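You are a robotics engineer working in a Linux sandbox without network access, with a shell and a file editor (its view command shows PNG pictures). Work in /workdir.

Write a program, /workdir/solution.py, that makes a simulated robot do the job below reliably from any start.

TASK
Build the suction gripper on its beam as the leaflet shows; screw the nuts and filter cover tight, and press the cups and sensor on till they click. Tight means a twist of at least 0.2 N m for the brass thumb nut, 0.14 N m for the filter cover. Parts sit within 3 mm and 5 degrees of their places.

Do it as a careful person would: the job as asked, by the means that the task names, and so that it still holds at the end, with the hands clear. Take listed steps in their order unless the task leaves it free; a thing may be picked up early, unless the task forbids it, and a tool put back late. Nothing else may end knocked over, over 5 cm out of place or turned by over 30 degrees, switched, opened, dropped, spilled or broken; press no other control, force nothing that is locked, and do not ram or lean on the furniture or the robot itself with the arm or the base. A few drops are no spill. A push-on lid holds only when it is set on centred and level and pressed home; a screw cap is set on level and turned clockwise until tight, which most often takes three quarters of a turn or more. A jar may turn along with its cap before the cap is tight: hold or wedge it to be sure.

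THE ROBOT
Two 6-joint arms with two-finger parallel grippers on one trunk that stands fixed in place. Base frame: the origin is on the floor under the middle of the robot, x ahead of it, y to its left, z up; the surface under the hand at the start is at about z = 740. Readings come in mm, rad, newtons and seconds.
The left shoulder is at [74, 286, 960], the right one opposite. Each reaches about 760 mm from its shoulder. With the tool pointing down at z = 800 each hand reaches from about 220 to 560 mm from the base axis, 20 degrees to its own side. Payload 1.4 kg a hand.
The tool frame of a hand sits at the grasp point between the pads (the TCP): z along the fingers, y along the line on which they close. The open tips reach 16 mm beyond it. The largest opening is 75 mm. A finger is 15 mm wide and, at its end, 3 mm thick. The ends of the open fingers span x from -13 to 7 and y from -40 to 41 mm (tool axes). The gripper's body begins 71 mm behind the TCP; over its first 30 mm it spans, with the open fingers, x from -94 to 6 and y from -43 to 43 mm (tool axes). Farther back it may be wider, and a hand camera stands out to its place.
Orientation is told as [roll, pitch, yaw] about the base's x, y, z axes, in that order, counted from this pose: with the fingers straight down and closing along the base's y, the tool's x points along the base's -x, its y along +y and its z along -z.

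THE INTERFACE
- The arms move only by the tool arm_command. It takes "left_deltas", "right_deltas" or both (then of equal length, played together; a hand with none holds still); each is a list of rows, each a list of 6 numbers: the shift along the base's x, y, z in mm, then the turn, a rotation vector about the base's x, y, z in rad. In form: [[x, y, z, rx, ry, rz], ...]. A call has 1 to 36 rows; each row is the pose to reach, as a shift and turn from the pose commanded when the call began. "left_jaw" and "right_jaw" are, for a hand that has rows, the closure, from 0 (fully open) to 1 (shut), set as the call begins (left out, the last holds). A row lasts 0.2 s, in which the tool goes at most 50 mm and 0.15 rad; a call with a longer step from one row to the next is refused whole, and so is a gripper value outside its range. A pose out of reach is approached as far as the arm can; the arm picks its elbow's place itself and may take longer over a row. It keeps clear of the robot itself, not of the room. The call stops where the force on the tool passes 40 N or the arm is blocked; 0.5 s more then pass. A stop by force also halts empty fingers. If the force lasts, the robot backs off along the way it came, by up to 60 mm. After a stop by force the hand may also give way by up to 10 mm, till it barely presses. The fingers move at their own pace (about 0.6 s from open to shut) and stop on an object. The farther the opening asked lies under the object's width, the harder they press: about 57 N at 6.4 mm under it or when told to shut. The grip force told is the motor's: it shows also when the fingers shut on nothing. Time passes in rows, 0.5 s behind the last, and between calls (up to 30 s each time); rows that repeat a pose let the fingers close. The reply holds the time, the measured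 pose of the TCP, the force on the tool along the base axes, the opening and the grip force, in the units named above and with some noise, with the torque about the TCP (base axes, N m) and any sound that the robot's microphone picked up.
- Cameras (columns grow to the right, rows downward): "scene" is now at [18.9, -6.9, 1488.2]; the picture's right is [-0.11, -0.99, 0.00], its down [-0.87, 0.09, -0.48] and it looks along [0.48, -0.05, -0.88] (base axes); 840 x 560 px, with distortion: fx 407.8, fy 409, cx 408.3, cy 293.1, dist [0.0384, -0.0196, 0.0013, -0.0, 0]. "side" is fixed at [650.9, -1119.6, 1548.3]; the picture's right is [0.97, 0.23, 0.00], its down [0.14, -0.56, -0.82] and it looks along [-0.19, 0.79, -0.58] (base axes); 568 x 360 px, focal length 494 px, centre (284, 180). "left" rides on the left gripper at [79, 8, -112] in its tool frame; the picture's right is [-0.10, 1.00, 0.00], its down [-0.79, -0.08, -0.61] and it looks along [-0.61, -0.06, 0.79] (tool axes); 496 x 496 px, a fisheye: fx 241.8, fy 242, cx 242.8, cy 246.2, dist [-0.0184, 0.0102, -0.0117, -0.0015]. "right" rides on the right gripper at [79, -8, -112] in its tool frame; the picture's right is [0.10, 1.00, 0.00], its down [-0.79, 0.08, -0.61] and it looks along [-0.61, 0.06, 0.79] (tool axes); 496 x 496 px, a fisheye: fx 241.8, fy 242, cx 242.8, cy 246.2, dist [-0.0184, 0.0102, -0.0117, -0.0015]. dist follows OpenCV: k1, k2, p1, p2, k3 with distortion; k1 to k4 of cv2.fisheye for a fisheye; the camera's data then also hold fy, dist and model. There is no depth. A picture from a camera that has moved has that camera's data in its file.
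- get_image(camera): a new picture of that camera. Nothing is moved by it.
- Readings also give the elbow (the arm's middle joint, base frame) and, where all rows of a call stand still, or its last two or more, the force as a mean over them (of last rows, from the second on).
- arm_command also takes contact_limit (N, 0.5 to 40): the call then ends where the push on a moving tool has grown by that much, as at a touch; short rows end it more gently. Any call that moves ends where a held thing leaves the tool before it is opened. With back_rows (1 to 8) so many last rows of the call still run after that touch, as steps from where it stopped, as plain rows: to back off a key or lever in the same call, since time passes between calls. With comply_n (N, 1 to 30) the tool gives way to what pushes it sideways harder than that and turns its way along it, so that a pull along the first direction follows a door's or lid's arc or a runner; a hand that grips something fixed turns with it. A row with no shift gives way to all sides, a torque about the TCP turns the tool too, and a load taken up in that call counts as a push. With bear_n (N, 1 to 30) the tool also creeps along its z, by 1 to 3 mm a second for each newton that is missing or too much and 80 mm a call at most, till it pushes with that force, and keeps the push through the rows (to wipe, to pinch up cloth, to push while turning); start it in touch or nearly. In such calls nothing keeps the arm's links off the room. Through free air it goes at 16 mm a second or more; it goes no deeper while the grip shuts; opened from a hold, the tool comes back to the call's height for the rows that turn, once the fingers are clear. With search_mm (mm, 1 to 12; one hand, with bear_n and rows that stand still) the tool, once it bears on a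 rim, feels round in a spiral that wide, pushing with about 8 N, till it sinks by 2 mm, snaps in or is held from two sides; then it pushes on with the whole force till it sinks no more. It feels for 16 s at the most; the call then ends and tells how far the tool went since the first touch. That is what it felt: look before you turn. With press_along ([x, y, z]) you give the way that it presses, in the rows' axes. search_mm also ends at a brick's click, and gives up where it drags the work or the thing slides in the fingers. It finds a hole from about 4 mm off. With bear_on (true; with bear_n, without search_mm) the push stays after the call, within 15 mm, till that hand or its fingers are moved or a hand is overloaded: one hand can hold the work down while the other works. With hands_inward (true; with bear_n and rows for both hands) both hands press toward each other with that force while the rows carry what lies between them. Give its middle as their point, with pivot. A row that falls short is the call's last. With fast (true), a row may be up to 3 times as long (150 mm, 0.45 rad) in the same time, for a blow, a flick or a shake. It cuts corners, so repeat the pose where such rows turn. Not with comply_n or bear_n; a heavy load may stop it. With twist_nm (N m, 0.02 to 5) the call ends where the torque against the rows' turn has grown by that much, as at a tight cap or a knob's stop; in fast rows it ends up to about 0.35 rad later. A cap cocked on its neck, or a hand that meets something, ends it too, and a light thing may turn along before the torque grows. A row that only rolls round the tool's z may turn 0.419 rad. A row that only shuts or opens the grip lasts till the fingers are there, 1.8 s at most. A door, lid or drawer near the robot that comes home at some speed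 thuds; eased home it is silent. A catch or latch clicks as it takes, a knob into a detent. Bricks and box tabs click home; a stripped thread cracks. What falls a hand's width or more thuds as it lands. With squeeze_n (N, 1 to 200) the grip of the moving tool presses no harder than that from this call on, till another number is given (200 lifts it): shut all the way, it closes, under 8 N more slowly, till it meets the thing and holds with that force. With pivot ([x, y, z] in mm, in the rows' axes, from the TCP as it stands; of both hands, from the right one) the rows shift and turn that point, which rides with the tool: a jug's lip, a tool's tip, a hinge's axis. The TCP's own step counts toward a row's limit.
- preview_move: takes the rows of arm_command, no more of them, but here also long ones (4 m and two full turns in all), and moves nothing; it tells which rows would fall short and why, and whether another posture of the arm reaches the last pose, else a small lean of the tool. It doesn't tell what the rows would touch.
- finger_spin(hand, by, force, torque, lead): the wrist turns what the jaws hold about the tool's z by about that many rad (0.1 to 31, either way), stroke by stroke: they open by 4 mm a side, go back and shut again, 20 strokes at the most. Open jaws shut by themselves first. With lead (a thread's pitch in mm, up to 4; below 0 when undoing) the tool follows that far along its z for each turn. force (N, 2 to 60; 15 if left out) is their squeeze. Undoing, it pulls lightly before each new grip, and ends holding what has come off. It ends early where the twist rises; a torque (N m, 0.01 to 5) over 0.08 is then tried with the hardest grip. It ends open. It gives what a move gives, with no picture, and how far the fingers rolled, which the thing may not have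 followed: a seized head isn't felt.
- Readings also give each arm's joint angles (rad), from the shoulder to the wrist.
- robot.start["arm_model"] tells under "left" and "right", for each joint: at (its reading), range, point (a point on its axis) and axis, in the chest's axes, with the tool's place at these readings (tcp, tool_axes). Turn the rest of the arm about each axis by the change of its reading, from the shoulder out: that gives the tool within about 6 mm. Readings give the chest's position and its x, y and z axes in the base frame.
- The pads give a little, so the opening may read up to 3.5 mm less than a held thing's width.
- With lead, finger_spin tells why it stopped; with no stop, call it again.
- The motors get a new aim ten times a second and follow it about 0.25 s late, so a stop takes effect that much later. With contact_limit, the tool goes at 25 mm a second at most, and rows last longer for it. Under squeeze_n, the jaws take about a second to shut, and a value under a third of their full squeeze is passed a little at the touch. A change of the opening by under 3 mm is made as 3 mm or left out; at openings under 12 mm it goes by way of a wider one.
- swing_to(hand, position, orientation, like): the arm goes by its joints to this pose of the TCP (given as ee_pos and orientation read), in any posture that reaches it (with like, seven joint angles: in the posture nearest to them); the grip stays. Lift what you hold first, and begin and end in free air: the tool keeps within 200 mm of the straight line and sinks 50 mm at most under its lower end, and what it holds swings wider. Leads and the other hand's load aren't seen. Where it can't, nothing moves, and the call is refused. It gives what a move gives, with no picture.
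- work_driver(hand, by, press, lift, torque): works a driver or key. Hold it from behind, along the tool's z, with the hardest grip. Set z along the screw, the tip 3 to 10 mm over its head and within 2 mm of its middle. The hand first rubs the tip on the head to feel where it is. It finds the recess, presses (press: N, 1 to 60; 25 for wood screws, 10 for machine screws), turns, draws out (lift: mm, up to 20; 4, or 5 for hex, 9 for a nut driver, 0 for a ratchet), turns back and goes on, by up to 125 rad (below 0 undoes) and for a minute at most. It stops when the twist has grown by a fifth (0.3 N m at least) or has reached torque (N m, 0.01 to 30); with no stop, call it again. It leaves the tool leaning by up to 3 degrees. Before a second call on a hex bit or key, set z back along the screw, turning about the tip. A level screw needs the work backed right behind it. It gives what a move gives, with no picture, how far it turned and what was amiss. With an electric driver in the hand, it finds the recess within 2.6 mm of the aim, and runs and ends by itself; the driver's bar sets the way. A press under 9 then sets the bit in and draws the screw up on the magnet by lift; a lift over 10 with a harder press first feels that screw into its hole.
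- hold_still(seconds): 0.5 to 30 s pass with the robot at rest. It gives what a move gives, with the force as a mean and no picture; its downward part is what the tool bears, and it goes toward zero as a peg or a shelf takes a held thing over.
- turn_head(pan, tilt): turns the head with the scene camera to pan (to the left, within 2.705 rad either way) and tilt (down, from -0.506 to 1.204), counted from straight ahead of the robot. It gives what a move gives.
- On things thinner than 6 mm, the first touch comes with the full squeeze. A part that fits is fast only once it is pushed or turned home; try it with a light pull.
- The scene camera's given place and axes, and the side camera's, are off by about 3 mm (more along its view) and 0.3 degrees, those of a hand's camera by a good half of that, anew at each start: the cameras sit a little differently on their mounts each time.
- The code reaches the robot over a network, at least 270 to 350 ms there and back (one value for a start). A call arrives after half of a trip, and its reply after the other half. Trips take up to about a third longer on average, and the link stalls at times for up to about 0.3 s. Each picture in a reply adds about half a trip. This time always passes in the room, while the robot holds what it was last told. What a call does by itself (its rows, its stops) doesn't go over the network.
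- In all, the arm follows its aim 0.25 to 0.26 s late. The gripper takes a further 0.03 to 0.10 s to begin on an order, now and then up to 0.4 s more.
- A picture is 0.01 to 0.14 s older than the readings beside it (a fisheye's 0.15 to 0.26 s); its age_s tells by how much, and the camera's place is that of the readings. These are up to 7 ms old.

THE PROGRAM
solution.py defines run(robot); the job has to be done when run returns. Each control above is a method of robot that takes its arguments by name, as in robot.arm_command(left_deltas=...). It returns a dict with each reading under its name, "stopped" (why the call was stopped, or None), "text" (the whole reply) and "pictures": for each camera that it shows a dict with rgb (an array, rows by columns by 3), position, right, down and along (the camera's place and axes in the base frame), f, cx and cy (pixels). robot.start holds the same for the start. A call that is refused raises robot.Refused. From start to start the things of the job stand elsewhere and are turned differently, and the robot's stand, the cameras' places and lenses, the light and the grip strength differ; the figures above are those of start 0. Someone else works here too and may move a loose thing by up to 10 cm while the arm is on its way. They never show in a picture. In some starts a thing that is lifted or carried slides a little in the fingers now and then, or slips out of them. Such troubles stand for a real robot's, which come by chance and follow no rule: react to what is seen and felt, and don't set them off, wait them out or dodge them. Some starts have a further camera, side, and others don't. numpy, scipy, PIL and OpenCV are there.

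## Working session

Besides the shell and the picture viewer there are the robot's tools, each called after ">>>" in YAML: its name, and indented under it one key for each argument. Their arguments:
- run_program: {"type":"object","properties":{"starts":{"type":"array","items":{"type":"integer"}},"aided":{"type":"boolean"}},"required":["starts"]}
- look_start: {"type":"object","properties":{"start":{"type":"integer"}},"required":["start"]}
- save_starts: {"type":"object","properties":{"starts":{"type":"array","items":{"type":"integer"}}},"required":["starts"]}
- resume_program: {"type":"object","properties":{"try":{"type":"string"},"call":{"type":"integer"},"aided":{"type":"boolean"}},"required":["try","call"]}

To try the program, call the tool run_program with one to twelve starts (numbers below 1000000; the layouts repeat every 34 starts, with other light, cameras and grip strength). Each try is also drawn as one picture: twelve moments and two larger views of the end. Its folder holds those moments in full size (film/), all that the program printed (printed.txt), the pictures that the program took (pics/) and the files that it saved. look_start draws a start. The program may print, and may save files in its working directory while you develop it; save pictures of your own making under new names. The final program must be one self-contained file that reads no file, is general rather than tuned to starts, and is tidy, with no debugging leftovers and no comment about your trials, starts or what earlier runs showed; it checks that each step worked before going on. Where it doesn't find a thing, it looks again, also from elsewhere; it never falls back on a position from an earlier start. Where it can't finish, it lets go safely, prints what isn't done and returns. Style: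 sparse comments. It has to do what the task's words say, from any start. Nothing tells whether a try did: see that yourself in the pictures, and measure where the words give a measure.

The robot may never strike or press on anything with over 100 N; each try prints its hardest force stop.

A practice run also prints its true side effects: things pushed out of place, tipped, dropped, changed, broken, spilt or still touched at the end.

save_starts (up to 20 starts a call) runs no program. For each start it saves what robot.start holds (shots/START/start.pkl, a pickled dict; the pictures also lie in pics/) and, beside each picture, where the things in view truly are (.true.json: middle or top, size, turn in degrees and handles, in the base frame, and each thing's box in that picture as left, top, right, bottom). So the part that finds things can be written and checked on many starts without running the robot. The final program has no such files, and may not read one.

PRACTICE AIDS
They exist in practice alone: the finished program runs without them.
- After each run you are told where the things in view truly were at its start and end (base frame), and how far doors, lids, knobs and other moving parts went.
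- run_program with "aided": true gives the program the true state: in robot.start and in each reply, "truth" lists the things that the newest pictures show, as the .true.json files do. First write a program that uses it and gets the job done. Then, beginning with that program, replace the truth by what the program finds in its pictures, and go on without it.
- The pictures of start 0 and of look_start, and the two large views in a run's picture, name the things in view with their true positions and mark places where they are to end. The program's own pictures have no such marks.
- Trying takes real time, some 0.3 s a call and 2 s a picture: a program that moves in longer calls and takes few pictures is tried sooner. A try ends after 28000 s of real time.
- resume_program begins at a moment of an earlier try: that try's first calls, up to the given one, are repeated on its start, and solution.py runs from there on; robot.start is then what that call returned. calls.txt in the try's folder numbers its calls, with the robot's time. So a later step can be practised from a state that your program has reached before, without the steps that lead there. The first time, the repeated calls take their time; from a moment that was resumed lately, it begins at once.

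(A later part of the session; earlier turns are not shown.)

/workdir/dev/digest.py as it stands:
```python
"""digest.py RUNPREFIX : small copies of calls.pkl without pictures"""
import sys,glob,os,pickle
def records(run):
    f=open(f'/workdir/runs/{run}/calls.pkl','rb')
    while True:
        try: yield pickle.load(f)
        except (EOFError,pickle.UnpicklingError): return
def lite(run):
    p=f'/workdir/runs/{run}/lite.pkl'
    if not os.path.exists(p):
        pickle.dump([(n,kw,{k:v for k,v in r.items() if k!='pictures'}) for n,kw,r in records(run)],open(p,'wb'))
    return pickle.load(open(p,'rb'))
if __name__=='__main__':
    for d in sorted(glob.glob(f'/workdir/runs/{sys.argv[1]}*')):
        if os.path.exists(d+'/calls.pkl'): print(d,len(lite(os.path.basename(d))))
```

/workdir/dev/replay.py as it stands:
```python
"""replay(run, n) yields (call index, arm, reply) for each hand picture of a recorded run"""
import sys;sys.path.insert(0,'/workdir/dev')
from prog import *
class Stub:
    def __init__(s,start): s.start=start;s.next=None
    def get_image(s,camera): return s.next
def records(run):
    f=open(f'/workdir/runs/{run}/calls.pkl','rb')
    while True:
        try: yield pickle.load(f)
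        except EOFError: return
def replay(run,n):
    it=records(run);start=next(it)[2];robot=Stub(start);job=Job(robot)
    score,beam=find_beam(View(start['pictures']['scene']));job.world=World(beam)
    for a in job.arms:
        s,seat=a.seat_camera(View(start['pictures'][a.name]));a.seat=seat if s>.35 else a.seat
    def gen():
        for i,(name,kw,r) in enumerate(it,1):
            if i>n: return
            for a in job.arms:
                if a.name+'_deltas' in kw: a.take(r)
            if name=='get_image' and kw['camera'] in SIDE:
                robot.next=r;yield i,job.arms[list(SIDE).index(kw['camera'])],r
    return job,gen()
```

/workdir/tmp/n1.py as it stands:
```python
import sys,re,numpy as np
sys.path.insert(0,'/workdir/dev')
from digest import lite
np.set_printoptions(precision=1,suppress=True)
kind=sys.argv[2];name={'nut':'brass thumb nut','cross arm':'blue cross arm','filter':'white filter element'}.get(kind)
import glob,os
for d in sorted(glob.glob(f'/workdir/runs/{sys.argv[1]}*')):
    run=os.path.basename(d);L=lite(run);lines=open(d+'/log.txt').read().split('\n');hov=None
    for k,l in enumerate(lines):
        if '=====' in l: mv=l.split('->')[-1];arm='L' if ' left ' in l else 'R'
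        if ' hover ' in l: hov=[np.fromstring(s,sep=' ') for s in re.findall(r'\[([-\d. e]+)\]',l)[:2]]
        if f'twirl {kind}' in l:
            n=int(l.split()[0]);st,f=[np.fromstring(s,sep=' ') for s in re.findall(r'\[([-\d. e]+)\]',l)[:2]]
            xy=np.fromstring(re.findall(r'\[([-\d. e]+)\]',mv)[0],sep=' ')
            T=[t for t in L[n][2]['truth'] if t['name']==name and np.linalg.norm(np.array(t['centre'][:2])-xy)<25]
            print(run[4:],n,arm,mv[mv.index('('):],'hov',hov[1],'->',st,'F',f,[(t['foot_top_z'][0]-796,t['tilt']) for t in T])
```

```bash
cd /workdir; cat src/10_vision.py
```

```text
# ---------------------------------------------------------------- solids

COLOUR = dict(table=(180, 172, 140), alu=(160, 165, 170), jig=(75, 85, 92), steel=(150, 152, 152),
              black=(35, 35, 37), brass=(150, 120, 50), blue=(45, 90, 155), red=(160, 50, 42),
              yellow=(190, 155, 45), cover=(72, 76, 82), white=(185, 190, 186), plate=(135, 143, 148),
              lens=(70, 32, 28), bore=(85, 68, 25), paper=(200, 196, 178), mouth=(62, 18, 16))


def corners(x, y, z):
    return np.array(list(itertools.product(x, y, z)), float)


class Box:
    def __init__(self, paint, x, y, z):
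        self.paint = paint
        self.lo, self.hi = np.sort(np.array([x, y, z], float), 1).T
        self.centre = (self.lo + self.hi) / 2
        self.radius, self.hull = norm(self.hi - self.centre), corners(x, y, z)
        points, tangents = [], []
        for a in range(3):
            b, c = (a + 1) % 3, (a + 2) % 3
            n = max(round((self.hi[a] - self.lo[a]) / 2.5), 1)
            for u, v in itertools.product((self.lo[b], self.hi[b]), (self.lo[c], self.hi[c])):
                X = np.zeros((n, 3))
                X[:, a], X[:, b], X[:, c] = self.lo[a] + (np.arange(n) + 0.5) / n * (self.hi[a] - self.lo[a]), u, v
                points.append(X)
                tangents.append(np.tile(np.eye(3)[a], (n, 1)))
        self.outline = np.vstack(points), np.vstack(tangents)

    def edges(self, eye):
        return self.outline

    def hit(self, eye, D):
        D = np.where(abs(D) < 1e-9, 1e-9, D)
        a, b = (self.lo - eye) / D, (self.hi - eye) / D
        near = np.minimum(a, b)
        t, face = near.max(1), near.argmax(1)
        ok = (t < np.maximum(a, b).min(1)) & (t > 0)
        return np.where(ok, t, np.inf), -np.sign(D) * (face[:, None] == np.arange(3))

    def distance(self, X):
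        d = np.maximum(self.lo - X, X - self.hi)
        return norm(np.maximum(d, 0), axis=1) + np.minimum(d.max(1), 0)


class Cone:
    """A truncated cone or cylinder along z."""

    def __init__(self, paint, xy, z0, z1, r0, r1=None):
        self.paint = paint
        self.base, self.h = np.array([*xy, z0], float), z1 - z0
        self.r0, self.r1 = r0, r0 if r1 is None else r1
        self.slope = (self.r1 - r0) / self.h
        self.centre = self.base + UP * self.h / 2
        self.radius = np.hypot(self.h / 2, max(r0, self.r1))
        a = np.linspace(0, 2 * np.pi, 16, endpoint=False)
        self.hull = np.vstack([np.c_[r * np.cos(a), r * np.sin(a), 0 * a + z] for z, r in ((0, r0), (self.h, self.r1))]) + self.base

    def edges(self, eye):
        points, tangents = [], []
        for z, r in ((0, self.r0), (self.h, self.r1)):
            a = np.linspace(0, 2 * np.pi, int(max(4 * r, 8)), endpoint=False)
            points.append(np.c_[r * np.cos(a), r * np.sin(a), 0 * a + z])
            tangents.append(np.c_[-np.sin(a), np.cos(a), 0 * a])
        o = eye - self.base
        spread = np.arccos(np.clip((self.r0 + self.slope * o[2]) / (np.hypot(o[0], o[1]) + 1e-9), -1, 1))
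        n = int(max(self.h / 1.3, 1))
        z = (np.arange(n) + 0.5) * self.h / n
        r = self.r0 + self.slope * z
        for a in np.arctan2(o[1], o[0]) + np.array([-spread, spread]):
            points.append(np.c_[r * np.cos(a), r * np.sin(a), z])
            tangents.append(np.tile(unit([self.slope * np.cos(a), self.slope * np.sin(a), 1]), (n, 1)))
        return np.vstack(points) + self.base, np.vstack(tangents)

    def hit(self, eye, D):
        o = eye - self.base
        r = self.r0 + self.slope * o[2]
        a = D[:, 0]**2 + D[:, 1]**2 - (self.slope * D[:, 2])**2
        a = np.where(abs(a) < 1e-9, 1e-9, a)
        b = D[:, 0] * o[0] + D[:, 1] * o[1] - r * self.slope * D[:, 2]
        disc = b * b - a * (o[0]**2 + o[1]**2 - r * r)
        t = (-b - np.sqrt(np.maximum(disc, 0))) / a
        P = o + t[:, None] * D
        t = np.where((disc > 0) & (t > 0) & (P[:, 2] >= 0) & (P[:, 2] <= self.h), t, np.inf)
        N = unit(np.c_[P[:, :2], -self.slope * np.hypot(P[:, 0], P[:, 1])])
        if not 0 <= o[2] <= self.h:
            z, r, sign = (self.h, self.r1, 1) if o[2] > self.h else (0, self.r0, -1)
            s = (z - o[2]) / np.where(abs(D[:, 2]) < 1e-9, 1e-9, D[:, 2])
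            cap = (s > 0) & (np.hypot(o[0] + s * D[:, 0], o[1] + s * D[:, 1]) < r)
            t = np.where(cap, s, t)
            N[cap] = sign * UP
        return t, N

    def distance(self, X):
        X = X - self.base
        side = np.hypot(X[:, 0], X[:, 1]) - self.r0 - self.slope * np.clip(X[:, 2], 0, self.h)
        end = np.maximum(-X[:, 2], X[:, 2] - self.h)
        return np.hypot(np.maximum(side, 0), np.maximum(end, 0)) + np.minimum(np.maximum(side, end), 0)


class Shape:
    def __init__(self, solids):
        self.solids, self.hull = solids, np.vstack([s.hull for s in solids])
        self.centre = (self.hull.min(0) + self.hull.max(0)) / 2
        self.radius = norm(self.hull - self.centre, axis=1).max() + 0.5

    def edges(self, eye):
        points, tangents = zip(*(s.edges(eye) for s in self.solids))
        return np.vstack(points), np.vstack(tangents)

    def distance(self, X):
        return np.min([s.distance(X) for s in self.solids], 0)


class Body:
    """A shape at a pose."""

    def __init__(self, shape, T):
        self.shape, self.T = shape, T

    @property
    def p(self):
        return self.T[:3, 3]

    @property
    def centre(self):
        return apply(self.T, self.shape.centre)

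    def edges(self, eye):
        P, G = self.shape.edges(apply(inv(self.T), eye))
        return apply(self.T, P), G @ self.T[:3, :3].T

    def moved(self, D):
        return Body(self.shape, D @ self.T)


def rays_near(solid, eye, D):
    v = solid.centre - eye
    spare = v @ v - solid.radius**2
    return np.flatnonzero(D @ v > np.sqrt(spare) - 1e-6) if spare > 0 else np.arange(len(D))


def cast(bodies, eye, D):
    """Depth and expected colour along rays, and the index of the body met (-1: table, -2: bare steel)."""
    depth = np.where(D[:, 2] < -1e-3, (TABLE_SEEN - eye[2]) / np.minimum(D[:, 2], -1e-3), 1e5)
    colour = np.tile(np.array(COLOUR["table"], float), (len(D), 1))
    who = np.full(len(D), -1)
    for i, body in enumerate(bodies):
        R = body.T[:3, :3]
        o, local = (eye - body.p) @ R, D @ R
        near = rays_near(body.shape, o, local)
        local = local[near]
        for solid in body.shape.solids if len(near) else ():
            k = rays_near(solid, o, local)
            if len(k):
                t, N = solid.hit(o, local[k])
                front = t < depth[near[k]]
                k = near[k[front]]
                depth[k], who[k] = t[front], -2 if solid.paint == "steel" else i
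                shaded = solid.paint not in ("red", "mouth")    # the cups' folds make no steady edges
                colour[k] = np.outer(0.68 + 0.32 * shaded * (N[front] @ R[2]), COLOUR[solid.paint])
    return depth, colour, who


# ---------------------------------------------------------------- pictures

class Lens:
    def __init__(self, picture):
        self.f = np.array([picture["f"], picture.get("fy", picture["f"])])
        self.c = np.array([picture["cx"], picture["cy"]])
        self.dist = np.r_[picture.get("dist", []), np.zeros(5)][:5]
        self.fisheye = picture.get("model") == "fisheye"
        self.size = np.array(picture["rgb"].shape[1::-1])

    def project(self, X):
        x, y, z, d = X[..., 0], X[..., 1], X[..., 2], self.dist
        if self.fisheye:
            r = np.hypot(x, y) + 1e-9
            t = np.minimum(np.arctan2(r, z), 1.3)
            t2 = t * t
            k = t * (1 + t2 * (d[0] + t2 * (d[1] + t2 * (d[2] + t2 * d[3])))) / r
            u, v = x * k, y * k
        else:
            u, v = x / np.maximum(z, 1e-3), y / np.maximum(z, 1e-3)
            r2 = np.minimum(u * u + v * v, 2.0)
            k = 1 + r2 * (d[0] + r2 * (d[1] + r2 * d[4]))
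            u, v = (u * k + 2 * d[2] * u * v + d[3] * (r2 + 2 * u * u),
                    v * k + d[2] * (r2 + 2 * v * v) + 2 * d[3] * u * v)
        return np.stack([u, v], -1) * self.f + self.c

    def rays(self, uv):
        uv = np.asarray(uv, float)
        a = (uv - self.c) / self.f
        for _ in range(5):
            t = norm(a, axis=-1, keepdims=True) + 1e-9
            D = np.concatenate([a * np.sin(t) / t, np.cos(t)] if self.fisheye else [a, 0 * t + 1], -1)
            a = a + (uv - self.project(D)) / self.f
        return unit(D)

    def across(self, M, points, tangents):
        """Image points of edge samples under the pose M, and their image normals."""
        uv = self.project(apply(M, points))
        return uv, unit(self.project(apply(M, points + 0.1 * tangents)) - uv) @ [[0, 1], [-1, 0]]


def balanced(rgb):
    """The picture scaled so that the table top has its usual colour."""
    image = rgb.astype(np.float32)
    r, g, b = cv2.split(cv2.blur(image, (5, 5)))
    top = (r > 1.08 * b) & (r < 1.9 * b) & (g > 0.8 * r) & (g < 1.08 * r) & (g > 45)
    if top.sum() > 500:
        top &= g >= np.percentile(g[top], 40)
        image *= (np.array(COLOUR["table"]) / np.median(image[top], 0)).astype(np.float32)
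    return image


def sample(image, uv):
    uv = uv.astype(np.float32)
    return cv2.remap(image, uv[..., 0], uv[..., 1], cv2.INTER_LINEAR, borderMode=cv2.BORDER_REPLICATE)


def subdued(c):
    return c - 0.55 * c.mean(-1, keepdims=True)


def gauge(a, b):
    """Colour weights under which the step from a to b reads 1; blind to shade beside a strong colour."""
    sat_a, sat_b = (np.ptp(c, axis=1) / c.max(1) for c in (a, b))
    pale, step = unit(np.where((sat_a > sat_b)[:, None], b, a)), b - a
    hue = step - pale * (step * pale).sum(1, keepdims=True)
    strong = (np.maximum(sat_a, sat_b) > 0.5) & (norm(hue, axis=1) > 8)
    d = unit(np.where(strong[:, None], hue + 0.08 * step, subdued(subdued(step))))
    return d / np.maximum((d * step).sum(1, keepdims=True), 1)


def match(image, uv, normals, gauges, reach):
    """Offset of the likeliest edge along each normal, and its quality."""
    s = np.arange(-reach - 1, reach + 1.05, 0.5)
    line = uv[:, None] + s[None, :, None] * normals[:, None]
    along = (normals @ [[0, -1], [1, 0]])[:, None]
    v = np.einsum("nsc,nc->ns", sum(sample(image, line + k * along) for k in (-1, 0, 1)) / 3, gauges)
    s, slope = s[2:-2], 0.8 * (v[:, 4:] - v[:, :-4] + 2 * (v[:, 3:-1] - v[:, 1:-3]))
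    quality = np.minimum(slope, 1.0) - 0.25 * np.clip(slope - 2, 0, 2)
    peak = np.zeros(slope.shape, bool)
    peak[:, 1:-1] = (slope[:, 1:-1] >= slope[:, :-2]) & (slope[:, 1:-1] > slope[:, 2:]) & (quality[:, 1:-1] > 0.15)
    merit = peak * np.sqrt(np.maximum(quality, 0)) * np.exp(-0.5 * (s / (0.7 * reach))**2)
    i, j = np.arange(len(uv)), np.clip(merit.argmax(1), 1, len(s) - 2)
    left, mid, right = slope[i, j - 1], slope[i, j], slope[i, j + 1]
    offset = s[j] + 0.5 * np.clip(0.5 * (left - right) / np.minimum(left - 2 * mid + right, -1e-6), -0.5, 0.5)
    return offset, np.where(merit[i, j] > 0, np.clip(quality[i, j] * 1.5, 0, 1), 0)


class Fit:
    """Result of an edge fit: the twist x about a centre, as a pose D, and the picture's information on it."""

    def __init__(self, x, centre, info=None, score=0.0, count=0.0):
        self.x, self.D, self.score, self.count = x, twist(x, centre), score, count
        self.info = np.zeros((6, 6)) if info is None else info


class View:
    def __init__(self, picture, camera=None):
        self.lens, self.image = Lens(picture), balanced(picture["rgb"])
        U, _, V = np.linalg.svd(np.c_[picture["right"], picture["down"], picture["along"]])
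        self.told = pose(U @ V, picture["position"])
        self.C = self.told if camera is None else camera
        free = np.zeros(self.image.shape[:2], np.uint8)
        free[4:-4, 4:-4] = 1
        if self.lens.fisheye:
            free &= cv2.circle(0 * free, tuple(int(n) for n in self.lens.size // 2), int(self.lens.size[0] / 2), 1, -1)
        self.free = free

    @property
    def eye(self):
        return self.C[:3, 3]

    def displaced(self, D):
        """The view as it would be if the whole room were moved by D."""
        view = copy.copy(self)
        view.C = inv(D) @ self.C
        return view

    def project(self, X):
        return self.lens.project(apply(inv(self.C), X))

    def rays(self, uv):
        return self.lens.rays(uv) @ self.C[:3, :3].T

    def on_level(self, uv, z):
        D = self.rays(uv)
        return self.eye + D * (z - self.eye[2]) / np.minimum(D[..., 2:], -1e-3)

    def shows(self, X):
        ij = np.clip(np.round(self.project(X)).astype(int), 0, self.lens.size - 1)
        return (self.free[ij[..., 1], ij[..., 0]] > 0) & ((X - self.eye) @ self.C[:3, 2] > 0)

    def balance(self, centre):
        """Scales the colours again, by the table top round a point."""
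        P = centre + corners(range(-240, 91, 10), range(-420, 421, 10), [0])
        P = P[self.shows(P) & (norm(P - self.eye, axis=1) < 450)]
        if len(P) > 150:
            c = sample(cv2.blur(self.image, (3, 3)), self.project(P)[None])[0] + 1
            warmth = np.log(c[:, 0] / c[:, 2])
            keep = (warmth > 0.12) & (warmth < 0.7) & (c[:, 1] > 0.8 * c[:, 0]) & (c[:, 1] > 70)
            if keep.sum() > 80:
                c = c[keep]
                gain = np.array(COLOUR["table"]) / np.median(c / c[:, 1:2], 0) / np.percentile(c[:, 1], 70)
                self.image *= gain.astype(np.float32)

    def hide(self, corners, margin=2):
        """Leaves out what lies behind the convex hull of these points."""
        t = np.linspace(0, 1, 5)[:, None, None, None]
        uv = self.project((corners[:, None] * t + corners[None] * (1 - t)).reshape(-1, 3))
        hull = cv2.convexHull(np.round(np.clip(uv, -5000, 5000)).astype(np.int32))
        cv2.fillConvexPoly(self.free, hull, 0)
        cv2.polylines(self.free, [hull], True, 0, 2 * margin)

    def outline(self, bodies, others):
        """Visible edge samples of the bodies: points, tangents, colour gauges and weights."""
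        P, G = map(np.vstack, zip(*(body.edges(self.eye) for body in bodies)))
        seen = self.shows(P)
        P, G = P[seen], G[seen]
        P[:, 2] = np.maximum(P[:, 2], TABLE_SEEN)
        uv, far = self.project(P), norm(P - self.eye, axis=1)
        along = (self.project(P + 0.1 * G) - uv) * 10
        n, span = unit(along) @ [[0, 1], [-1, 0]], norm(along, axis=1)
        D = np.vstack([unit(P - self.eye)] + [self.rays(uv + k * n) for k in (-0.3, 0.3, -2.2, 2.2)])
        depth, colour, who = cast(bodies + others, self.eye, D)
        depth, colour, shiny = depth.reshape(5, -1), colour.reshape(5, -1, 3), who.reshape(5, -1) == -2
        g = gauge(colour[1], colour[2])
        clutter = np.maximum(abs(((colour[3] - colour[1]) * g).sum(1)), abs(((colour[4] - colour[2]) * g).sum(1)))
        ok = ((depth[0] > far - 0.3) & (norm(subdued(colour[2] - colour[1]), axis=1) > 14) & (clutter < 0.7)
              & ~shiny[1] & ~shiny[2] & (span * far / self.lens.f[0] > 0.25))
        return P[ok], G[ok], g[ok], np.minimum(span[ok] * 1.2, 1.0)

    def merits(self, outline, X, width):
        """How well the picture's edges suit an outline with its points at each of the places X."""
        P, G, gauges, weight = outline
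        uv, n = self.project(X), width * self.lens.across(inv(self.C), P, G)[1]
        step = ((sample(self.image, uv + n) - sample(self.image, uv - n)) * gauges).sum(2)
        return (np.clip(step, -0.2, 0.7) * self.shows(X)) @ weight

    def slide(self, bodies, others, reach):
        """The shift along the first body's y, and toward the eye, that suits the cross edges best."""
        outline, way = self.outline(bodies, others), bodies[0].T[:3, 1]
        outline = [a[abs(outline[1] @ way) < 0.9] for a in outline]
        nearer = unit(np.cross(way, np.cross(self.eye - bodies[0].centre, way)))
        shifts = corners(range(-reach, reach + 1), range(-12, 13, 3), [0])[:, :2] @ [way, nearer]
        return shifts[self.merits(outline, outline[0] + shifts[:, None], 1.3).argmax()] if outline[3].sum() > 12 else 0 * way

    def scatter(self, bodies, others, spread, centre, count):
        """The most promising of many twists drawn from the spread."""
        outline, random = self.outline(bodies, others), np.random.default_rng(0)
        keep = random.random(len(outline[3])) < outline[3] * 130 / max(outline[3].sum(), 1)
        if keep.sum() < 20:
            return []
        outline, x = [a[keep] for a in outline], random.multivariate_normal(np.zeros(6), spread, 2500)
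        X = (outline[0] - centre) @ Rotation.from_rotvec(-x[:, 3:]).as_matrix() + (centre + x[:, :3])[:, None]
        return x[np.argsort(-self.merits(outline, X.astype(np.float32), 1.7))[:count]]

    def fit(self, bodies, others, spread, reaches=(4, 3, 2, 2), centre=None, start=None, room=False):
        """Moves the bodies, or the room with them, till their edges lie on the picture's; spread is the prior on that twist."""
        centre = bodies[0].p if centre is None else centre
        spread = np.asarray(spread, float)
        prior = np.diag(spread**-2.0) if spread.ndim == 1 else np.linalg.inv(spread)
        x = np.zeros(6) if start is None else np.array(start, float)
        W, drawn = inv(self.C), None
        for reach in reaches:
            D = twist(x, centre)
            if drawn is None or abs(self.lens.project(apply(W @ D, P)) - drawn).max() > 2.5:
                view, now = (self.displaced(D), bodies) if room else (self, [b.moved(D) for b in bodies])
                P, G, gauges, weight = view.outline(now, others)
                if len(P) < 8:
                    return Fit(x, centre)
                drawn, slop = view.project(P), np.hypot(1, 0.45 * self.lens.f[0] / norm(P - view.eye, axis=1))
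                if not room:
                    P, G = apply(inv(D), P), G @ D[:3, :3]
            uv, n = self.lens.across(W @ D, P, G)
            offset, quality = match(self.image, uv, n, gauges, reach)
            steps = np.diag([1e-2] * 3 + [1e-4] * 3)
            J = np.stack([((self.lens.project(apply(W @ twist(x + e, centre), P)) - uv) * n).sum(1) / e.sum()
                          for e in steps], 1)
            scale, dx = np.maximum(0.3 * reach, 0.55 * slop), np.zeros(6)
            for _ in range(4):
                w = quality * weight / (1 + ((offset - J @ dx) / scale)**2)**2 / (1.6 * np.maximum(1, scale))**2
                info = (J.T * w) @ J
                dx = np.linalg.solve(info + prior, (J.T * w) @ offset - prior @ x)
            x = x + dx
        agree = quality * np.exp(-0.5 * ((offset - J @ dx) / (0.64 * slop))**2)
        return Fit(x, centre, info, float(weight @ agree / weight.sum()), float(weight.sum()))


def locate(views, body, others, spread, reaches):
    """Fits a body in one view after another. Returns the mean score."""
    doubt, noise = np.diag(np.square(spread)), np.diag(np.minimum(spread, [1.5, 1.5, 1.0, 0.015, 0.015, 0.015])**2)
    scores = []
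    for view in views:
        S = doubt + noise
        fit = view.fit([body], others, S, reaches, body.centre)
        W = np.linalg.inv(S)
        body.T = twist(doubt @ W @ fit.x, body.centre) @ body.T
        doubt = doubt - doubt @ (W - W @ np.linalg.solve(fit.info + W, W)) @ doubt
        scores.append((fit.score * fit.count, fit.count))
    return sum(s for s, _ in scores) / (sum(n for _, n in scores) + 5)
```

View /workdir/runs/041_start8/pics/000_scene.png

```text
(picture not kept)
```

```bash
cd /workdir; cp -r src tmp/src_bak3; ls dev dev/x tmp runs | head -150; cat tmp/e1.py tmp/p2.py tmp/L.sh; cat build.py
```

```text
dev:
__pycache__
ba.py
builds
calls.py
cam.py
data.py
digest.py
events.py
ex.py
hook.py
kin.py
lib.py
loc.py
mock.py
mod.py
plot.py
prog.py
refine.py
replay.py
rv.py
show.py
sv.py
top.py
vis.py
x

dev/x:
full.py
x1.py
x2.py
x3.py
x4.py

runs:
033_start1
033_start11
033_start16
033_start2
033_start4
033_start7
034_start0
034_start10
034_start7
034_start8
035_start0
035_start1
035_start10
035_start11
035_start12
035_start13
035_start2
035_start3
035_start4
035_start5
035_start7
035_start9
037_start4
038_start0
038_start1
038_start10
038_start11
038_start12
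038_start13
038_start2
038_start20
038_start27
038_start4
038_start7
038_start8
039_start4
040_start4
041_start8

tmp:
L.sh
a.png
b.png
b1.py
b2.py
b3.py
ba0.pkl
beams.pkl
c1.py
c2.py
c3.py
c4.py
cal1.pkl
cal12.pkl
cal3.pkl
cal4.pkl
cam.py
e1.py
e2.py
f1.py
f2.py
far.py
fr.py
g1.py
h1.py
h2.py
h3.py
h4.py
held.pkl
j1.py
j2.py
k1.py
kin.py
km.py
km2.py
km3.py
lf.py
m0
m1
m1.pkl
m1.py
m2.py
mock
mock.log
n1.py
o.py
o1
o1.txt
o2
o2.txt
odd.py
ot.sh
ov.sh
p1.py
p1a.txt
p1b.txt
p2.py
r1.py
r2.py
r3.py
r4.py
r5.py
r6.py
refined.pkl
seg.pkl
src_bak1
src_bak2
src_bak3
st.py
surv.py
surv0.png
surv18.png
surv2.py
surv27.png
surv9.png
import re
def sub(path, old, new, n=1):
    s=open(path).read()
    assert s.count(old)>=1, (path, old)
    assert n==0 or s.count(old)==n, (path, old, s.count(old))
    open(path,'w').write(s.replace(old,new))
def between(path, a, b, new):
    s=open(path).read();i=s.index(a);j=s.index(b,i)
    open(path,'w').write(s[:i]+new+s[j:])
A,W,P,J,M,V,G=('/workdir/src/'+f for f in('30_arm.py','40_world.py','50_plan.py','60_job.py','20_models.py','10_vision.py','00_geom.py'))
import sys,pickle;sys.path.insert(0,'dev');import prog;from prog import *
sys.modules['prog']=prog
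j,n=pickle.load(open('runs/'+sys.argv[1],'rb'))
for p in j.world.loose+j.world.seats: p.shape=SHAPES[p.kind]
P=Planner(j.world,j.arms);s=P.open_seats('sensor')[0];print(s.p,P.ease(s))
p=[p for p in j.world.loose if p.kind=='sensor'][0];print(p.T)
for h in P.holds(p,Relief(j.world,p)): print(h.arm.name,h.handle,np.degrees(h.headings),h.costs.round(1))
L () 
{ 
    awk -v a=$2 -v b=$3 '$1>=a && $1<=b' runs/038_start$1/log.txt | grep -vE " look |checkpoint" | sed -E 's/ +/ /g' | cut -c1-${4:-170}
}
"""build.py            -> dev/prog.py only
   build.py dev [RESUME] -> solution.py that loads src + hook (development only)
   build.py FILE       -> the same with FILE appended
   build.py final      -> self-contained solution.py"""
import glob,sys,hashlib,re
src=''.join(open(f).read() for f in sorted(glob.glob('/workdir/src/*.py')))
mode=sys.argv[1] if len(sys.argv)>1 else None
full=src+open('/workdir/dev/hook.py').read()+(open(mode).read() if mode not in(None,'final','dev') else '')
if len(sys.argv)>2: full+=f'\nRESUME={sys.argv[2]!r}\n'
open('/workdir/dev/prog.py','w').write(full)
if mode=='final':
    out=''.join(l for l in src.splitlines(True) if not re.match(r'\s*(note|snap|checkpoint|probe_note)\(|\s*robot = tap\(|\s*job = restored\(|\s*C0 = ',l))
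    compile(out,'solution.py','exec');open('/workdir/solution.py','w').write(out)
elif mode:
    f='/workdir/dev/builds/b%s.py'%hashlib.md5(full.encode()).hexdigest()[:8];open(f,'w').write(full)
    open('/workdir/solution.py','w').write(f'''import importlib.util,sys
spec=importlib.util.spec_from_file_location('prog',{f!r});prog=sys.modules['prog']=importlib.util.module_from_spec(spec);spec.loader.exec_module(prog)
run=prog.guarded
''')
```

```bash
cd /workdir; grep -E "=====|TROUBLE" runs/038_start8/log.txt | head -20 | cut -c1-200; echo; grep -E "=====|TROUBLE" runs/038_start2/log.txt | sed -n 1,22p | cut -c1-200; ls runs/038_start2/ck | sort -n | tr '\n' ' '; cat dev/hook.py; cat dev/x/full.py
```

```text
  59  134.9 =====   3.1 cup       at [539. 166.] tilt 0 left h((0, 0, 13), None, 0) o39 pick(-15,20) -> [370. 105.] (-30,20)
  77  172.5 =====   1.2 cross arm at [474. 218.] tilt 0 left h((0, 0, 22), 0, 0) o38 pick(-78,25) -> SEAT [591. 172.] (0,25)
 106  223.5 =====   2.9 cross arm at [410. 283.] tilt 0 left h((0, 0, 22), 0, 0) o38 pick(-86,35) -> SEAT [591.  79.] (0,35)
 110  232.4 TROUBLE Trouble('a part nearby has been moved')
 118  255.4 =====   2.9 cross arm at [409. 281.] tilt 0 left h((0, 0, 22), 0, 0) o38 pick(-86,35) -> SEAT [591.  79.] (0,35)
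 140  302.0 =====   4.6 cross arm at [656. 437.] tilt 0 left h((0, 0, 22), 0, 0) o38 pick(7,50) -> SEAT [592. -13.] (0,50)
 174  365.7 =====  15.5 cross arm at [672. 139.] tilt 0 left h((0, -56.15, 35), None, 0) o27 pick(-38,45) -> [515. 235.] (-60,45)
 190  397.4 TROUBLE Trouble('the cross arm is not in the fingers')
 198  418.9 =====  10.6 cross arm at [407. 184.] tilt 0 left h((0, -28, 22), 0, 0) o38 pick(-11,20) -> [485.  242.5] (60,20)
 215  453.7 =====   3.4 cross arm at [470. 216.] tilt 0 right h((0, 0, 22), 0, 0) o38 pick(60,45) -> SEAT [ 592. -106.] (0,45)
 220  468.2 TROUBLE Trouble('a part nearby has been moved')
 230  499.9 =====   3.4 cross arm at [470. 216.] tilt 0 right h((0, 0, 22), 0, 0) o38 pick(60,45) -> SEAT [ 592. -106.] (0,45)
 235  516.0 TROUBLE Trouble('a part nearby has been moved')
 244  545.3 =====   3.5 cross arm at [466. 221.] tilt 0 right h((0, 0, 22), 0, 0) o38 pick(60,45) -> SEAT [ 592. -106.] (0,45)
 249  560.7 TROUBLE Trouble('a part nearby has been moved')
 258  590.1 =====   3.5 cross arm at [464. 221.] tilt 0 right h((0, 0, 22), 0, 0) o38 pick(60,45) -> SEAT [ 592. -106.] (0,45)
 285  646.0 =====   0.6 nut       at [478.  45.] tilt 0 right h((0, 0, 13), None, 0) o42 pick(38,30) -> SEAT [ 592. -106.] (22,30)
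 396  955.2 =====   0.9 nut       at [370. 424.] tilt 0 left h((0, 0, 13), None, 0) o42 pick(83,25) -> SEAT [591. 172.] (-15,25)
 399  965.2 TROUBLE Trouble('the nut is not where it was')
 401  969.3 =====   0.9 nut       at [376. 393.] tilt 0 left h((0, 0, 13), None, 0) o42 pick(15,30) -> SEAT [591.  79.] (-22,30)

  30   63.2 =====   1.1 cross arm at [444.  47.] tilt 0 right h((0, 0, 22), 0, 0) o38 pick(93,25) -> SEAT [ 596. -167.] (-0,25)
  62  141.0 =====   3.8 cross arm at [394.  54.] tilt 0 left h((0, 0, 22), 0, 0) o38 pick(-82,45) -> SEAT [597.  18.] (-0,45)
  88  194.7 =====   9.8 sensor    at [511. -40.] tilt 90 right h((0, 0, 20), 1, 0) o50 pick(22,50) -> [377.5 -22.5] (120,-25)
 111  244.1 =====   6.6 cup       at [ 663. -113.] tilt 0 right h((0, 0, 13), None, 0) o39 pick(-7,40) -> [ 415.  -297.5] (0,40)
 114  255.0 TROUBLE Trouble('the cup is not where it was')
 123  276.1 =====   4.5 cross arm at [410. 214.] tilt 0 right h((0, 28, 22), 0, 0) o38 pick(81,30) -> SEAT [597. -74.] (-0,30)
 155  338.7 =====   4.7 cross arm at [483. 332.] tilt 0 left h((0, 0, 22), 0, 0) o38 pick(108,30) -> SEAT [597. 110.] (-0,30)
 190  408.0 =====   1.2 nut       at [520.  99.] tilt 0 right h((0, 0, 13), None, 0) o42 pick(38,35) -> SEAT [597. -74.] (15,35)
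 327  784.8 =====   1.4 nut       at [528.  45.] tilt 0 left h((0, 0, 13), None, 0) o42 pick(-82,30) -> SEAT [597. 110.] (-22,30)
 455 1150.3 =====  13.7 nut       at [640. 368.] tilt 83 left h((0, 0, 13), None, 0) o42 pick(20,30) -> [380.  237.5] (-15,25)
 476 1191.8 =====  10.2 nut       at [373. 237.] tilt 90 left h((0, 0, 13), None, 0) o42 pick(-16,-20) -> [422.5  87.5] (-30,55)
 498 1235.2 =====   0.5 nut       at [420.  89.] tilt 0 right h((0, 0, 13), None, 0) o42 pick(45,25) -> SEAT [ 596. -167.] (15,25)
 646 1683.7 TROUBLE Trouble('no nut can be reached')
 677 1748.4 TROUBLE Trouble('no nut can be reached')
 708 1818.6 TROUBLE Trouble('no nut can be reached')
 739 1885.6 TROUBLE Trouble('no nut can be reached')
 770 1952.2 TROUBLE Trouble('no nut can be reached')
 801 2018.6 TROUBLE Trouble('no nut can be reached')
 832 2084.5 TROUBLE Trouble('no nut can be reached')
 863 2150.4 TROUBLE Trouble('no nut can be reached')
 894 2216.9 TROUBLE Trouble('no nut can be reached')
 925 2283.2 TROUBLE Trouble('no nut can be reached')
30.pkl 62.pkl 88.pkl 111.pkl 116.pkl 155.pkl 190.pkl 219.pkl 327.pkl 355.pkl 455.pkl 476.pkl 498.pkl 522.pkl 646.pkl 648.pkl 679.pkl 710.pkl 741.pkl 772.pkl 803.pkl 834.pkl 865.pkl 896.pkl 927.pkl 958.pkl 989.pkl 1020.pkl 1051.pkl 1082.pkl 1113.pkl 
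# ======== development hook
import pickle,sys,time
np.set_printoptions(precision=2,suppress=True,linewidth=200)
LOG=open('log.txt','a',buffering=1) if os.path.basename(os.getcwd())[:3].isdigit() else sys.stdout
class Tap:
    def __init__(s,robot,n=0):
        s.r=robot;s.start=robot.start;s.Refused=robot.Refused;s.n=n;s.t=0;s.truth=robot.start.get('truth');s.f=open('calls.pkl','wb')
        pickle.dump(('start',{},dict(robot.start)),s.f)
    def __getattr__(s,name):
        if name.startswith('__'): raise AttributeError(name)
        def call(**kw):
            r=getattr(s.r,name)(**kw);s.n+=1;s.t=r.get('t',s.t);s.truth=r.get('truth',s.truth)
            pickle.dump((name,kw,dict(r)),s.f);s.f.flush()
            extra=[f'{k}={v}' for k,v in r.items() if v is not None and not k.startswith(('left_','right_','chest','head')) and 'joints allow' not in k and k not in('t','text','pictures','truth','stops so far')]
            if extra and name!='get_image': note('   !',*extra)
            return r
        return call
    def __reduce__(s): return (int,())
TAP=[None]
def note(*a):
    t=TAP[0];print(f'{t.n:4d} {t.t:6.1f}' if t else '',*[np.round(x,2) if isinstance(x,(float,np.ndarray)) else x for x in a],file=LOG)
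def overlay(view,bodies,others=(),k=2):
    im=cv2.resize((255*np.clip(view.image[:,:,::-1]/255.,0,1)**.9).astype(np.uint8),None,fx=k,fy=k,interpolation=cv2.INTER_CUBIC)
    for b in bodies:
        P,G,g,w=view.outline([b],[o for o in list(bodies)+list(others) if o is not b])
        if not len(P): continue
        uv,n=view.lens.across(inv(view.C),P,G);d,q=match(view.image,uv,n,g,2.5)
        for u,a,c in zip(uv,d,q): cv2.circle(im,tuple(np.round(k*(u+.5)-.5).astype(int)),1 if k>2 else 0,(0,255,0) if c>0 and abs(a)<.7 else (0,255,255) if c>0 else (0,0,255),-1)
    return im[::-1,::-1].copy() if view.lens.fisheye else im
def snap(tag,view,bodies=(),others=()):
    os.makedirs('v',exist_ok=True);im=view.image;view.image=np.clip(im,0,400).astype(np.float16)
    pickle.dump((view,[b.T for b in bodies],[b.shape for b in bodies],[Body(b.shape,b.T) for b in others]),open(f'v/{TAP[0].n:04d}_{tag.replace(" ","_")}.pkl','wb'));view.image=im
def deg(x): return np.r_[x[:3],np.degrees(x[3:])]
def guarded(robot):
    import traceback
    try: run(robot)
    except Exception as e:
        traceback.print_exc(file=LOG);print('EXC',repr(e)[:200])
NAMES={'blue cross arm':'cross arm','white filter element':'filter','brass thumb nut':'nut','red suction cup':'cup'}
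RESUME=None
def tap(robot):
    TAP[0]=Tap(robot);return TAP[0]
def restored(job):
    if not RESUME: return job
    j,n=pickle.load(open('/workdir/runs/'+RESUME,'rb'));j.robot=job.robot;job.robot.n=n;j.begin=lambda:None
    for a in j.arms: a.robot=job.robot
    for p in j.world.loose+j.world.seats: p.shape=SHAPES[p.kind]
    return j
def checkpoint(job,shaken):
    if shaken: return
    job.__dict__.pop('begin',None);os.makedirs('ck',exist_ok=True)
    pickle.dump((job,TAP[0].n),open(f'ck/{TAP[0].n}.pkl','wb'));note('checkpoint','cpu',round(time.process_time()))
def true_of(b):
    T=[t for t in TAP[0].truth or [] if norm(np.array(t['centre'][:2])-b.centre[:2])<15 and NAMES.get(t['name'])==b.kind]
    return [(t['centre'],t['tilt'],t['yaw'],t['foot_top_z']) for t in T]
def describe(m): return f"{m.cost:5.1f} {m.part.kind:9s} at {m.part.centre[:2].round()} tilt {np.degrees(tilt_of(m.part.T)):.0f} {m.hold.arm.name} h{m.hold.handle.point,m.hold.handle.axis,m.hold.handle.lift} o{m.hold.opening:.0f} pick({np.degrees(wrap(m.heading)):.0f},{np.degrees(m.lean):.0f}) -> {'SEAT '+str(m.seat.p[:2].round()) if m.seat else m.spot} ({np.degrees(wrap(m.end_heading)):.0f},{np.degrees(m.end_lean):.0f})"
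def probe_note(job,move): pass
def my_start():
    b=os.path.basename(os.getcwd());return int(b.split('start')[1].split('_')[0]) if 'start' in b else int(os.environ.get('START',0))

T0=time.time();_ck=checkpoint
def checkpoint(job,shaken):
    _ck(job,shaken)
    if time.time()-T0>85*60: note('END by time');raise Trouble('time')
```

```bash
cd /workdir; grep -E "=====|TROUBLE" runs/038_start10/log.txt | sed -n 1,16p | cut -c1-200; cat tmp/j1.py; python3 tmp/n1.py 038 nut | tail -50
```

```text
  30   61.1 =====   3.1 cup       at [ 517. -166.] tilt 0 right h((0, 0, 13), None, 0) o39 pick(15,20) -> [ 560. -290.] (0,20)
  49  109.1 =====   0.4 cross arm at [386.  93.] tilt 0 right h((0, 0, 22), 0, 0) o38 pick(87,20) -> SEAT [ 446. -160.] (0,20)
  78  163.8 =====   0.6 cross arm at [247.  73.] tilt 0 left h((0, 0, 22), 0, 0) o38 pick(-88,20) -> SEAT [445. 118.] (0,20)
 109  223.1 =====   0.8 cross arm at [314.  63.] tilt 0 right h((0, 0, 22), 0, 0) o38 pick(99,20) -> SEAT [445. -67.] (0,20)
 140  282.6 =====   1.7 cross arm at [264. 261.] tilt 0 left h((0, 0, 22), 0, 0) o38 pick(-87,15) -> SEAT [445.  25.] (0,15)
 170  340.8 =====   0.1 nut       at [515. 190.] tilt 0 left h((0, 0, 13), None, 0) o42 pick(-15,20) -> SEAT [445.  25.] (-38,20)
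 273  632.6 =====   0.1 nut       at [519. 349.] tilt 0 left h((0, 0, 13), None, 0) o42 pick(7,20) -> SEAT [445. 118.] (-22,20)
 275  637.6 TROUBLE Trouble('the nut is not where it was')
 277  642.5 =====   0.5 nut       at [457. 239.] tilt 0 left h((0, 0, 13), None, 0) o42 pick(-60,20) -> SEAT [445. 118.] (-22,20)
 374  921.1 =====   4.8 nut       at [197. 108.] tilt 0 left h((0, 0, 13), None, 0) o42 pick(-30,-5) -> [287.5 -12.5] (-60,-5)
 377  928.9 TROUBLE Trouble('the nut is not where it was')
 392  967.8 =====   5.0 nut       at [196. 104.] tilt 0 right h((0, 0, 13), None, 0) o42 pick(157,45) -> SEAT [ 446. -160.] (22,45)
 398  989.5 TROUBLE Trouble('the right arm fell short')
 399  990.6 TROUBLE Trouble('the right arm fell short')
 400  991.6 TROUBLE Trouble('the right arm fell short')
 401  992.6 TROUBLE Trouble('the right arm fell short')
import sys;sys.path.insert(0,'/workdir/dev')
from replay import *
run,a,b=sys.argv[1],int(sys.argv[2]),int(sys.argv[3])
q={}
for i,(name,kw,r) in enumerate(records(run)):
    if i>b: break
    if name=='get_image' and i>=a: print(i,'pic')
    for h in SIDE:
        if h+'_deltas' in kw:
            n=np.delete(r[h+'_joint angles'],2)
            if i>=a:
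                rows=np.array(kw[h+'_deltas']);T=forward(h,q[h])
                dq=[inverse(h,twist(x,T[:3,3])@T)-inverse(h,T) for x in rows]
                kick=dq[1]-dq[0] if len(rows)==3 and kw.get('fast') else dq[-1]
                p=[forward(h,x)@np.r_[0,0,16,1] for x in (q[h],n)];d=(p[1]-p[0])[:3]@rz(yaw_of(T))
                print(i,len(rows),'F' if kw.get('fast') else ' ',np.round(1e3*kick).astype(int),'dq',np.round(1e3*(n-q[h])).astype(int),d.round(1),np.round(r[h+'_contact_force']).astype(int),r[h+'_opening'])
            q[h]=n
start27 225 L (-22,20) hov [ 1.  -0.2 14.6] -> [ 1.7  1.  12.9] F [ 1.8 -0.2  1.3] [(12.0, 1)]
start27 232 L (-22,20) hov [-0.2 -0.1 14.3] -> [-1.7  0.1  8.3] F [ 3.2 -1.3  3.7] [(6.0, 0)]
start27 341 L (-30,20) hov [ 0.4  0.1 13.4] -> [-1.4  0.2  7.7] F [ 6.8 -1.3 -0.6] [(6.0, 0)]
start27 456 L (-38,30) hov [ 0.6  0.  13.3] -> [0.1 0.3 6.3] F [ 8.  -0.6 -0.3] [(6.0, 0)]
start27 566 L (-45,45) hov [ 1.1  0.2 13.5] -> [-1.6  0.9  5.8] F [ 7.8 -1.2 -1.7] [(6.0, 0)]
start4 211 R (15,20) hov [ 1.2 -0.1 13.2] -> [-1.   1.4  6.5] F [ 6.2 -0.7  0.9] [(6.0, 0)]
start4 308 L (-22,20) hov [ 1.  -0.1 14.7] -> [-0.7  0.8  6.8] F [ 5.6 -0.2  2.2] [(6.0, 0)]
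start4 411 L (-22,30) hov [ 0.5 -0.  13.7] -> [-1.6 -0.  11.5] F [ 5.5 -0.3  3.3] [(12.0, 1)]
start4 418 L (-22,30) hov [-0.5 -0.  14.7] -> [-1.5  0.6 13. ] F [ 5.4 -1.6  2.5] [(12.0, 1)]
start4 425 L (-22,30) hov [ 2.2  0.  13.8] -> [0.7 0.2 6.9] F [ 5.7 -1.1 -0.5] [(6.0, 0)]
start4 546 L (-38,40) hov [ 1.3 -0.2 14.1] -> [-2.2 -0.1  7.9] F [ 5.9 -0.1 -0.3] [(6.0, 0)]
start7 255 L (-22,20) hov [ 1.3 -0.1 15.4] -> [-1.   0.1 10.4] F [ 1.8 -0.1 -0.8] [(12.0, 1)]
start7 262 L (-22,20) hov [-0.2  0.1 13.9] -> [-3.5 -1.3 10.8] F [ 6.  -0.8  1.7] [(12.0, 1)]
start7 272 L (-22,20) hov [ 2.5  0.  14.3] -> [-1.  -0.  10.2] F [ 3.2 -0.7 -0.1] [(12.0, 2)]
start7 280 L (-22,20) hov [-1.5 -0.1 13.6] -> [-2.3 -0.2 11.8] F [ 5.1 -0.4  1.2] [(12.0, 1)]
start7 286 L (-22,20) hov [ 2.   0.1 14.3] -> [0.9 0.1 5.4] F [ 1.9  0.6 -1.5] [(6.0, 0)]
start7 386 L (-30,25) hov [ 1.2 -0.1 13.9] -> [-0.1  1.9 11.2] F [ 5.8 -1.7  0.4] [(12.0, 1)]
start7 395 L (-30,25) hov [ 2.8  0.1 14. ] -> [-0.5 -1.2  9.6] F [7.4 0.1 1.4] [(12.0, 1)]
start7 405 L (-30,25) hov [-0.   0.2 14.8] -> [-6.9  0.3  7.5] F [ 6.1  0.2 -0.5] [(8.0, 2)]
start7 504 L (-30,25) hov [ 2.1 -0.1 13.9] -> [-2.8  2.5 10.5] F [ 6.2 -0.3  2.1] [(0.0, 0), (14.0, 0)]
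start7 512 L (-30,25) hov [-0.3  0.2 14.7] -> [-3.5  0.2 12. ] F [ 6.4 -1.1  2.6] [(0.0, 0), (14.0, 0)]
start7 520 L (-30,25) hov [ 2.4 -0.1 13.7] -> [-1.7  0.3 10.9] F [ 6.9 -0.5  2. ] [(0.0, 0), (14.0, 0)]
start7 530 L (-30,25) hov [-1.3 -0.  13.8] -> [-6.3 -0.1 11.8] F [ 3.3 -0.7  0.2] [(0.0, 0), (14.0, 0)]
start7 539 L (-30,25) hov [ 1.5  0.  14.6] -> [-1.9  0.8  9.5] F [ 6.7 -0.5  1.9] [(0.0, 0), (14.0, 1)]
start7 547 L (-30,25) hov [ 3.9  0.1 14.6] -> [-1.1  0.3 10.8] F [ 3.3 -0.2  0.7] [(0.0, 0), (14.0, 1)]
start7 558 L (-30,25) hov [ 0.5 -1.  14.5] -> [-2.6 -1.7 12. ] F [5.6 0.2 1.3] [(0.0, 0), (14.0, 1)]
start7 569 L (-30,25) hov [ 0.2  1.6 12.3] -> [-3.   1.7 10.9] F [ 2.4 -1.1 -0.6] [(0.0, 0), (14.0, 1)]
start7 579 L (-30,25) hov [-2.7  0.1 13.6] -> [-6.  -0.2 12. ] F [ 5.2 -0.9  1.3] [(0.0, 0), (14.0, 1)]
start7 588 L (-30,25) hov [ 2.9 -1.3 13.8] -> [-1.9 -0.7 10.9] F [ 6.7 -1.1  2.6] [(0.0, 0), (14.0, 1)]
start7 747 R (15,20) hov [ 0.8 -0.2 13.6] -> [0.8 2.9 7.8] F [ 3.2  0.2 -2.9] [(6.0, 0)]
start7 911 L (-30,25) hov [-1.2  0.1 12.9] -> [-1.9  1.7  9.3] F [3.  0.6 0.7] [(10.0, 1), (0.0, 1)]
start7 1106 R (22,25) hov [ 0.7 -0.3 14.5] -> [ 0.2 -0.5 11.9] F [ 4.6 -0.4  0.5] [(12.0, 179)]
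start7 1118 R (22,25) hov [-0.2 -0.2 13.8] -> [-3.2  0.5  3.6] F [ 3.  -0.4 -1.4] [(4.0, 178)]
start8 305 R (22,30) hov [ 0.9 -0.  15.4] -> [-1.6  0.7  5.6] F [ 7.6 -1.8 -0.8] [(6.0, 0)]
start8 423 L (-15,25) hov [ 1.3  0.1 13.6] -> [-0.1  0.1 11.2] F [ 2.1  0.2 -0.8] [(12.0, 1)]
start8 432 L (-15,25) hov [-0.4  0.  13.8] -> [-2.2 -0.  10.8] F [1.8 0.7 0.2] [(12.0, 1)]
start8 445 L (-15,25) hov [ 2.2  0.1 14.1] -> [0.5 0.  5.6] F [ 5.3 -0.3 -0.4] [(6.0, 0)]
start8 559 L (-22,30) hov [ 1.4  0.  14.7] -> [-2.7  2.6 10. ] F [7.8 0.1 1.7] [(12.0, 1)]
start8 567 L (-22,30) hov [ 2.7  0.1 15.3] -> [-1.  -0.1 10.1] F [ 7.  -0.   0.9] [(12.0, 1)]
start8 575 L (-22,30) hov [-0.2 -0.  15.1] -> [-4.4 -0.1  9.2] F [ 7.  -0.5  2.3] [(11.0, 1)]
start8 741 L (-22,40) hov [ 0.9 -0.  13.5] -> [-1.9  0.  10.4] F [ 6.3 -1.6  1.2] [(0.0, 2), (10.0, 1)]
start8 749 L (-22,40) hov [-0.2  0.1 14.8] -> [-1.7  0.2 11.7] F [ 4.8 -0.4  0.9] [(0.0, 0), (10.0, 2)]
start8 759 L (-22,40) hov [ 2.3 -0.1 13.4] -> [-0.5  0.6 11.7] F [ 4.9 -1.3  0.8] [(0.0, 0), (12.0, 1)]
start8 773 L (-22,40) hov [-1.3 -0.  15.4] -> [-1.1 -0.1 13.4] F [ 4.7 -0.7 -0.1] [(0.0, 2), (10.0, 2)]
start8 783 L (-22,40) hov [ 1.6  0.  14.4] -> [-0.2  0.4 11.5] F [ 5.7 -1.   1. ] [(0.0, 0), (12.0, 2)]
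start8 794 L (-22,40) hov [ 4.  -0.1 15.4] -> [ 1.6  0.5 12.4] F [5.4 0.1 2.8] [(0.0, 0), (12.0, 2)]
start8 800 L (-22,40) hov [ 0.6 -1.4 14.1] -> [-1.3 -1.4  8.3] F [5.1 0.  0. ] [(6.0, 0)]
start8 1058 R (30,40) hov [ 0.7  0.  14.8] -> [-2.1  2.4  9.9] F [ 5.8 -0.9  2.1] [(12.0, 1)]
start8 1070 R (30,40) hov [ 0.6 -0.  15.1] -> [-1.8 -1.1 12.5] F [ 5.4 -1.   2.6] [(12.0, 1)]
start8 1079 R (30,40) hov [ 2.4 -0.1 13.1] -> [-0.4  0.8  6.3] F [ 8.  -0.7  0. ] [(6.0, 0)]
```

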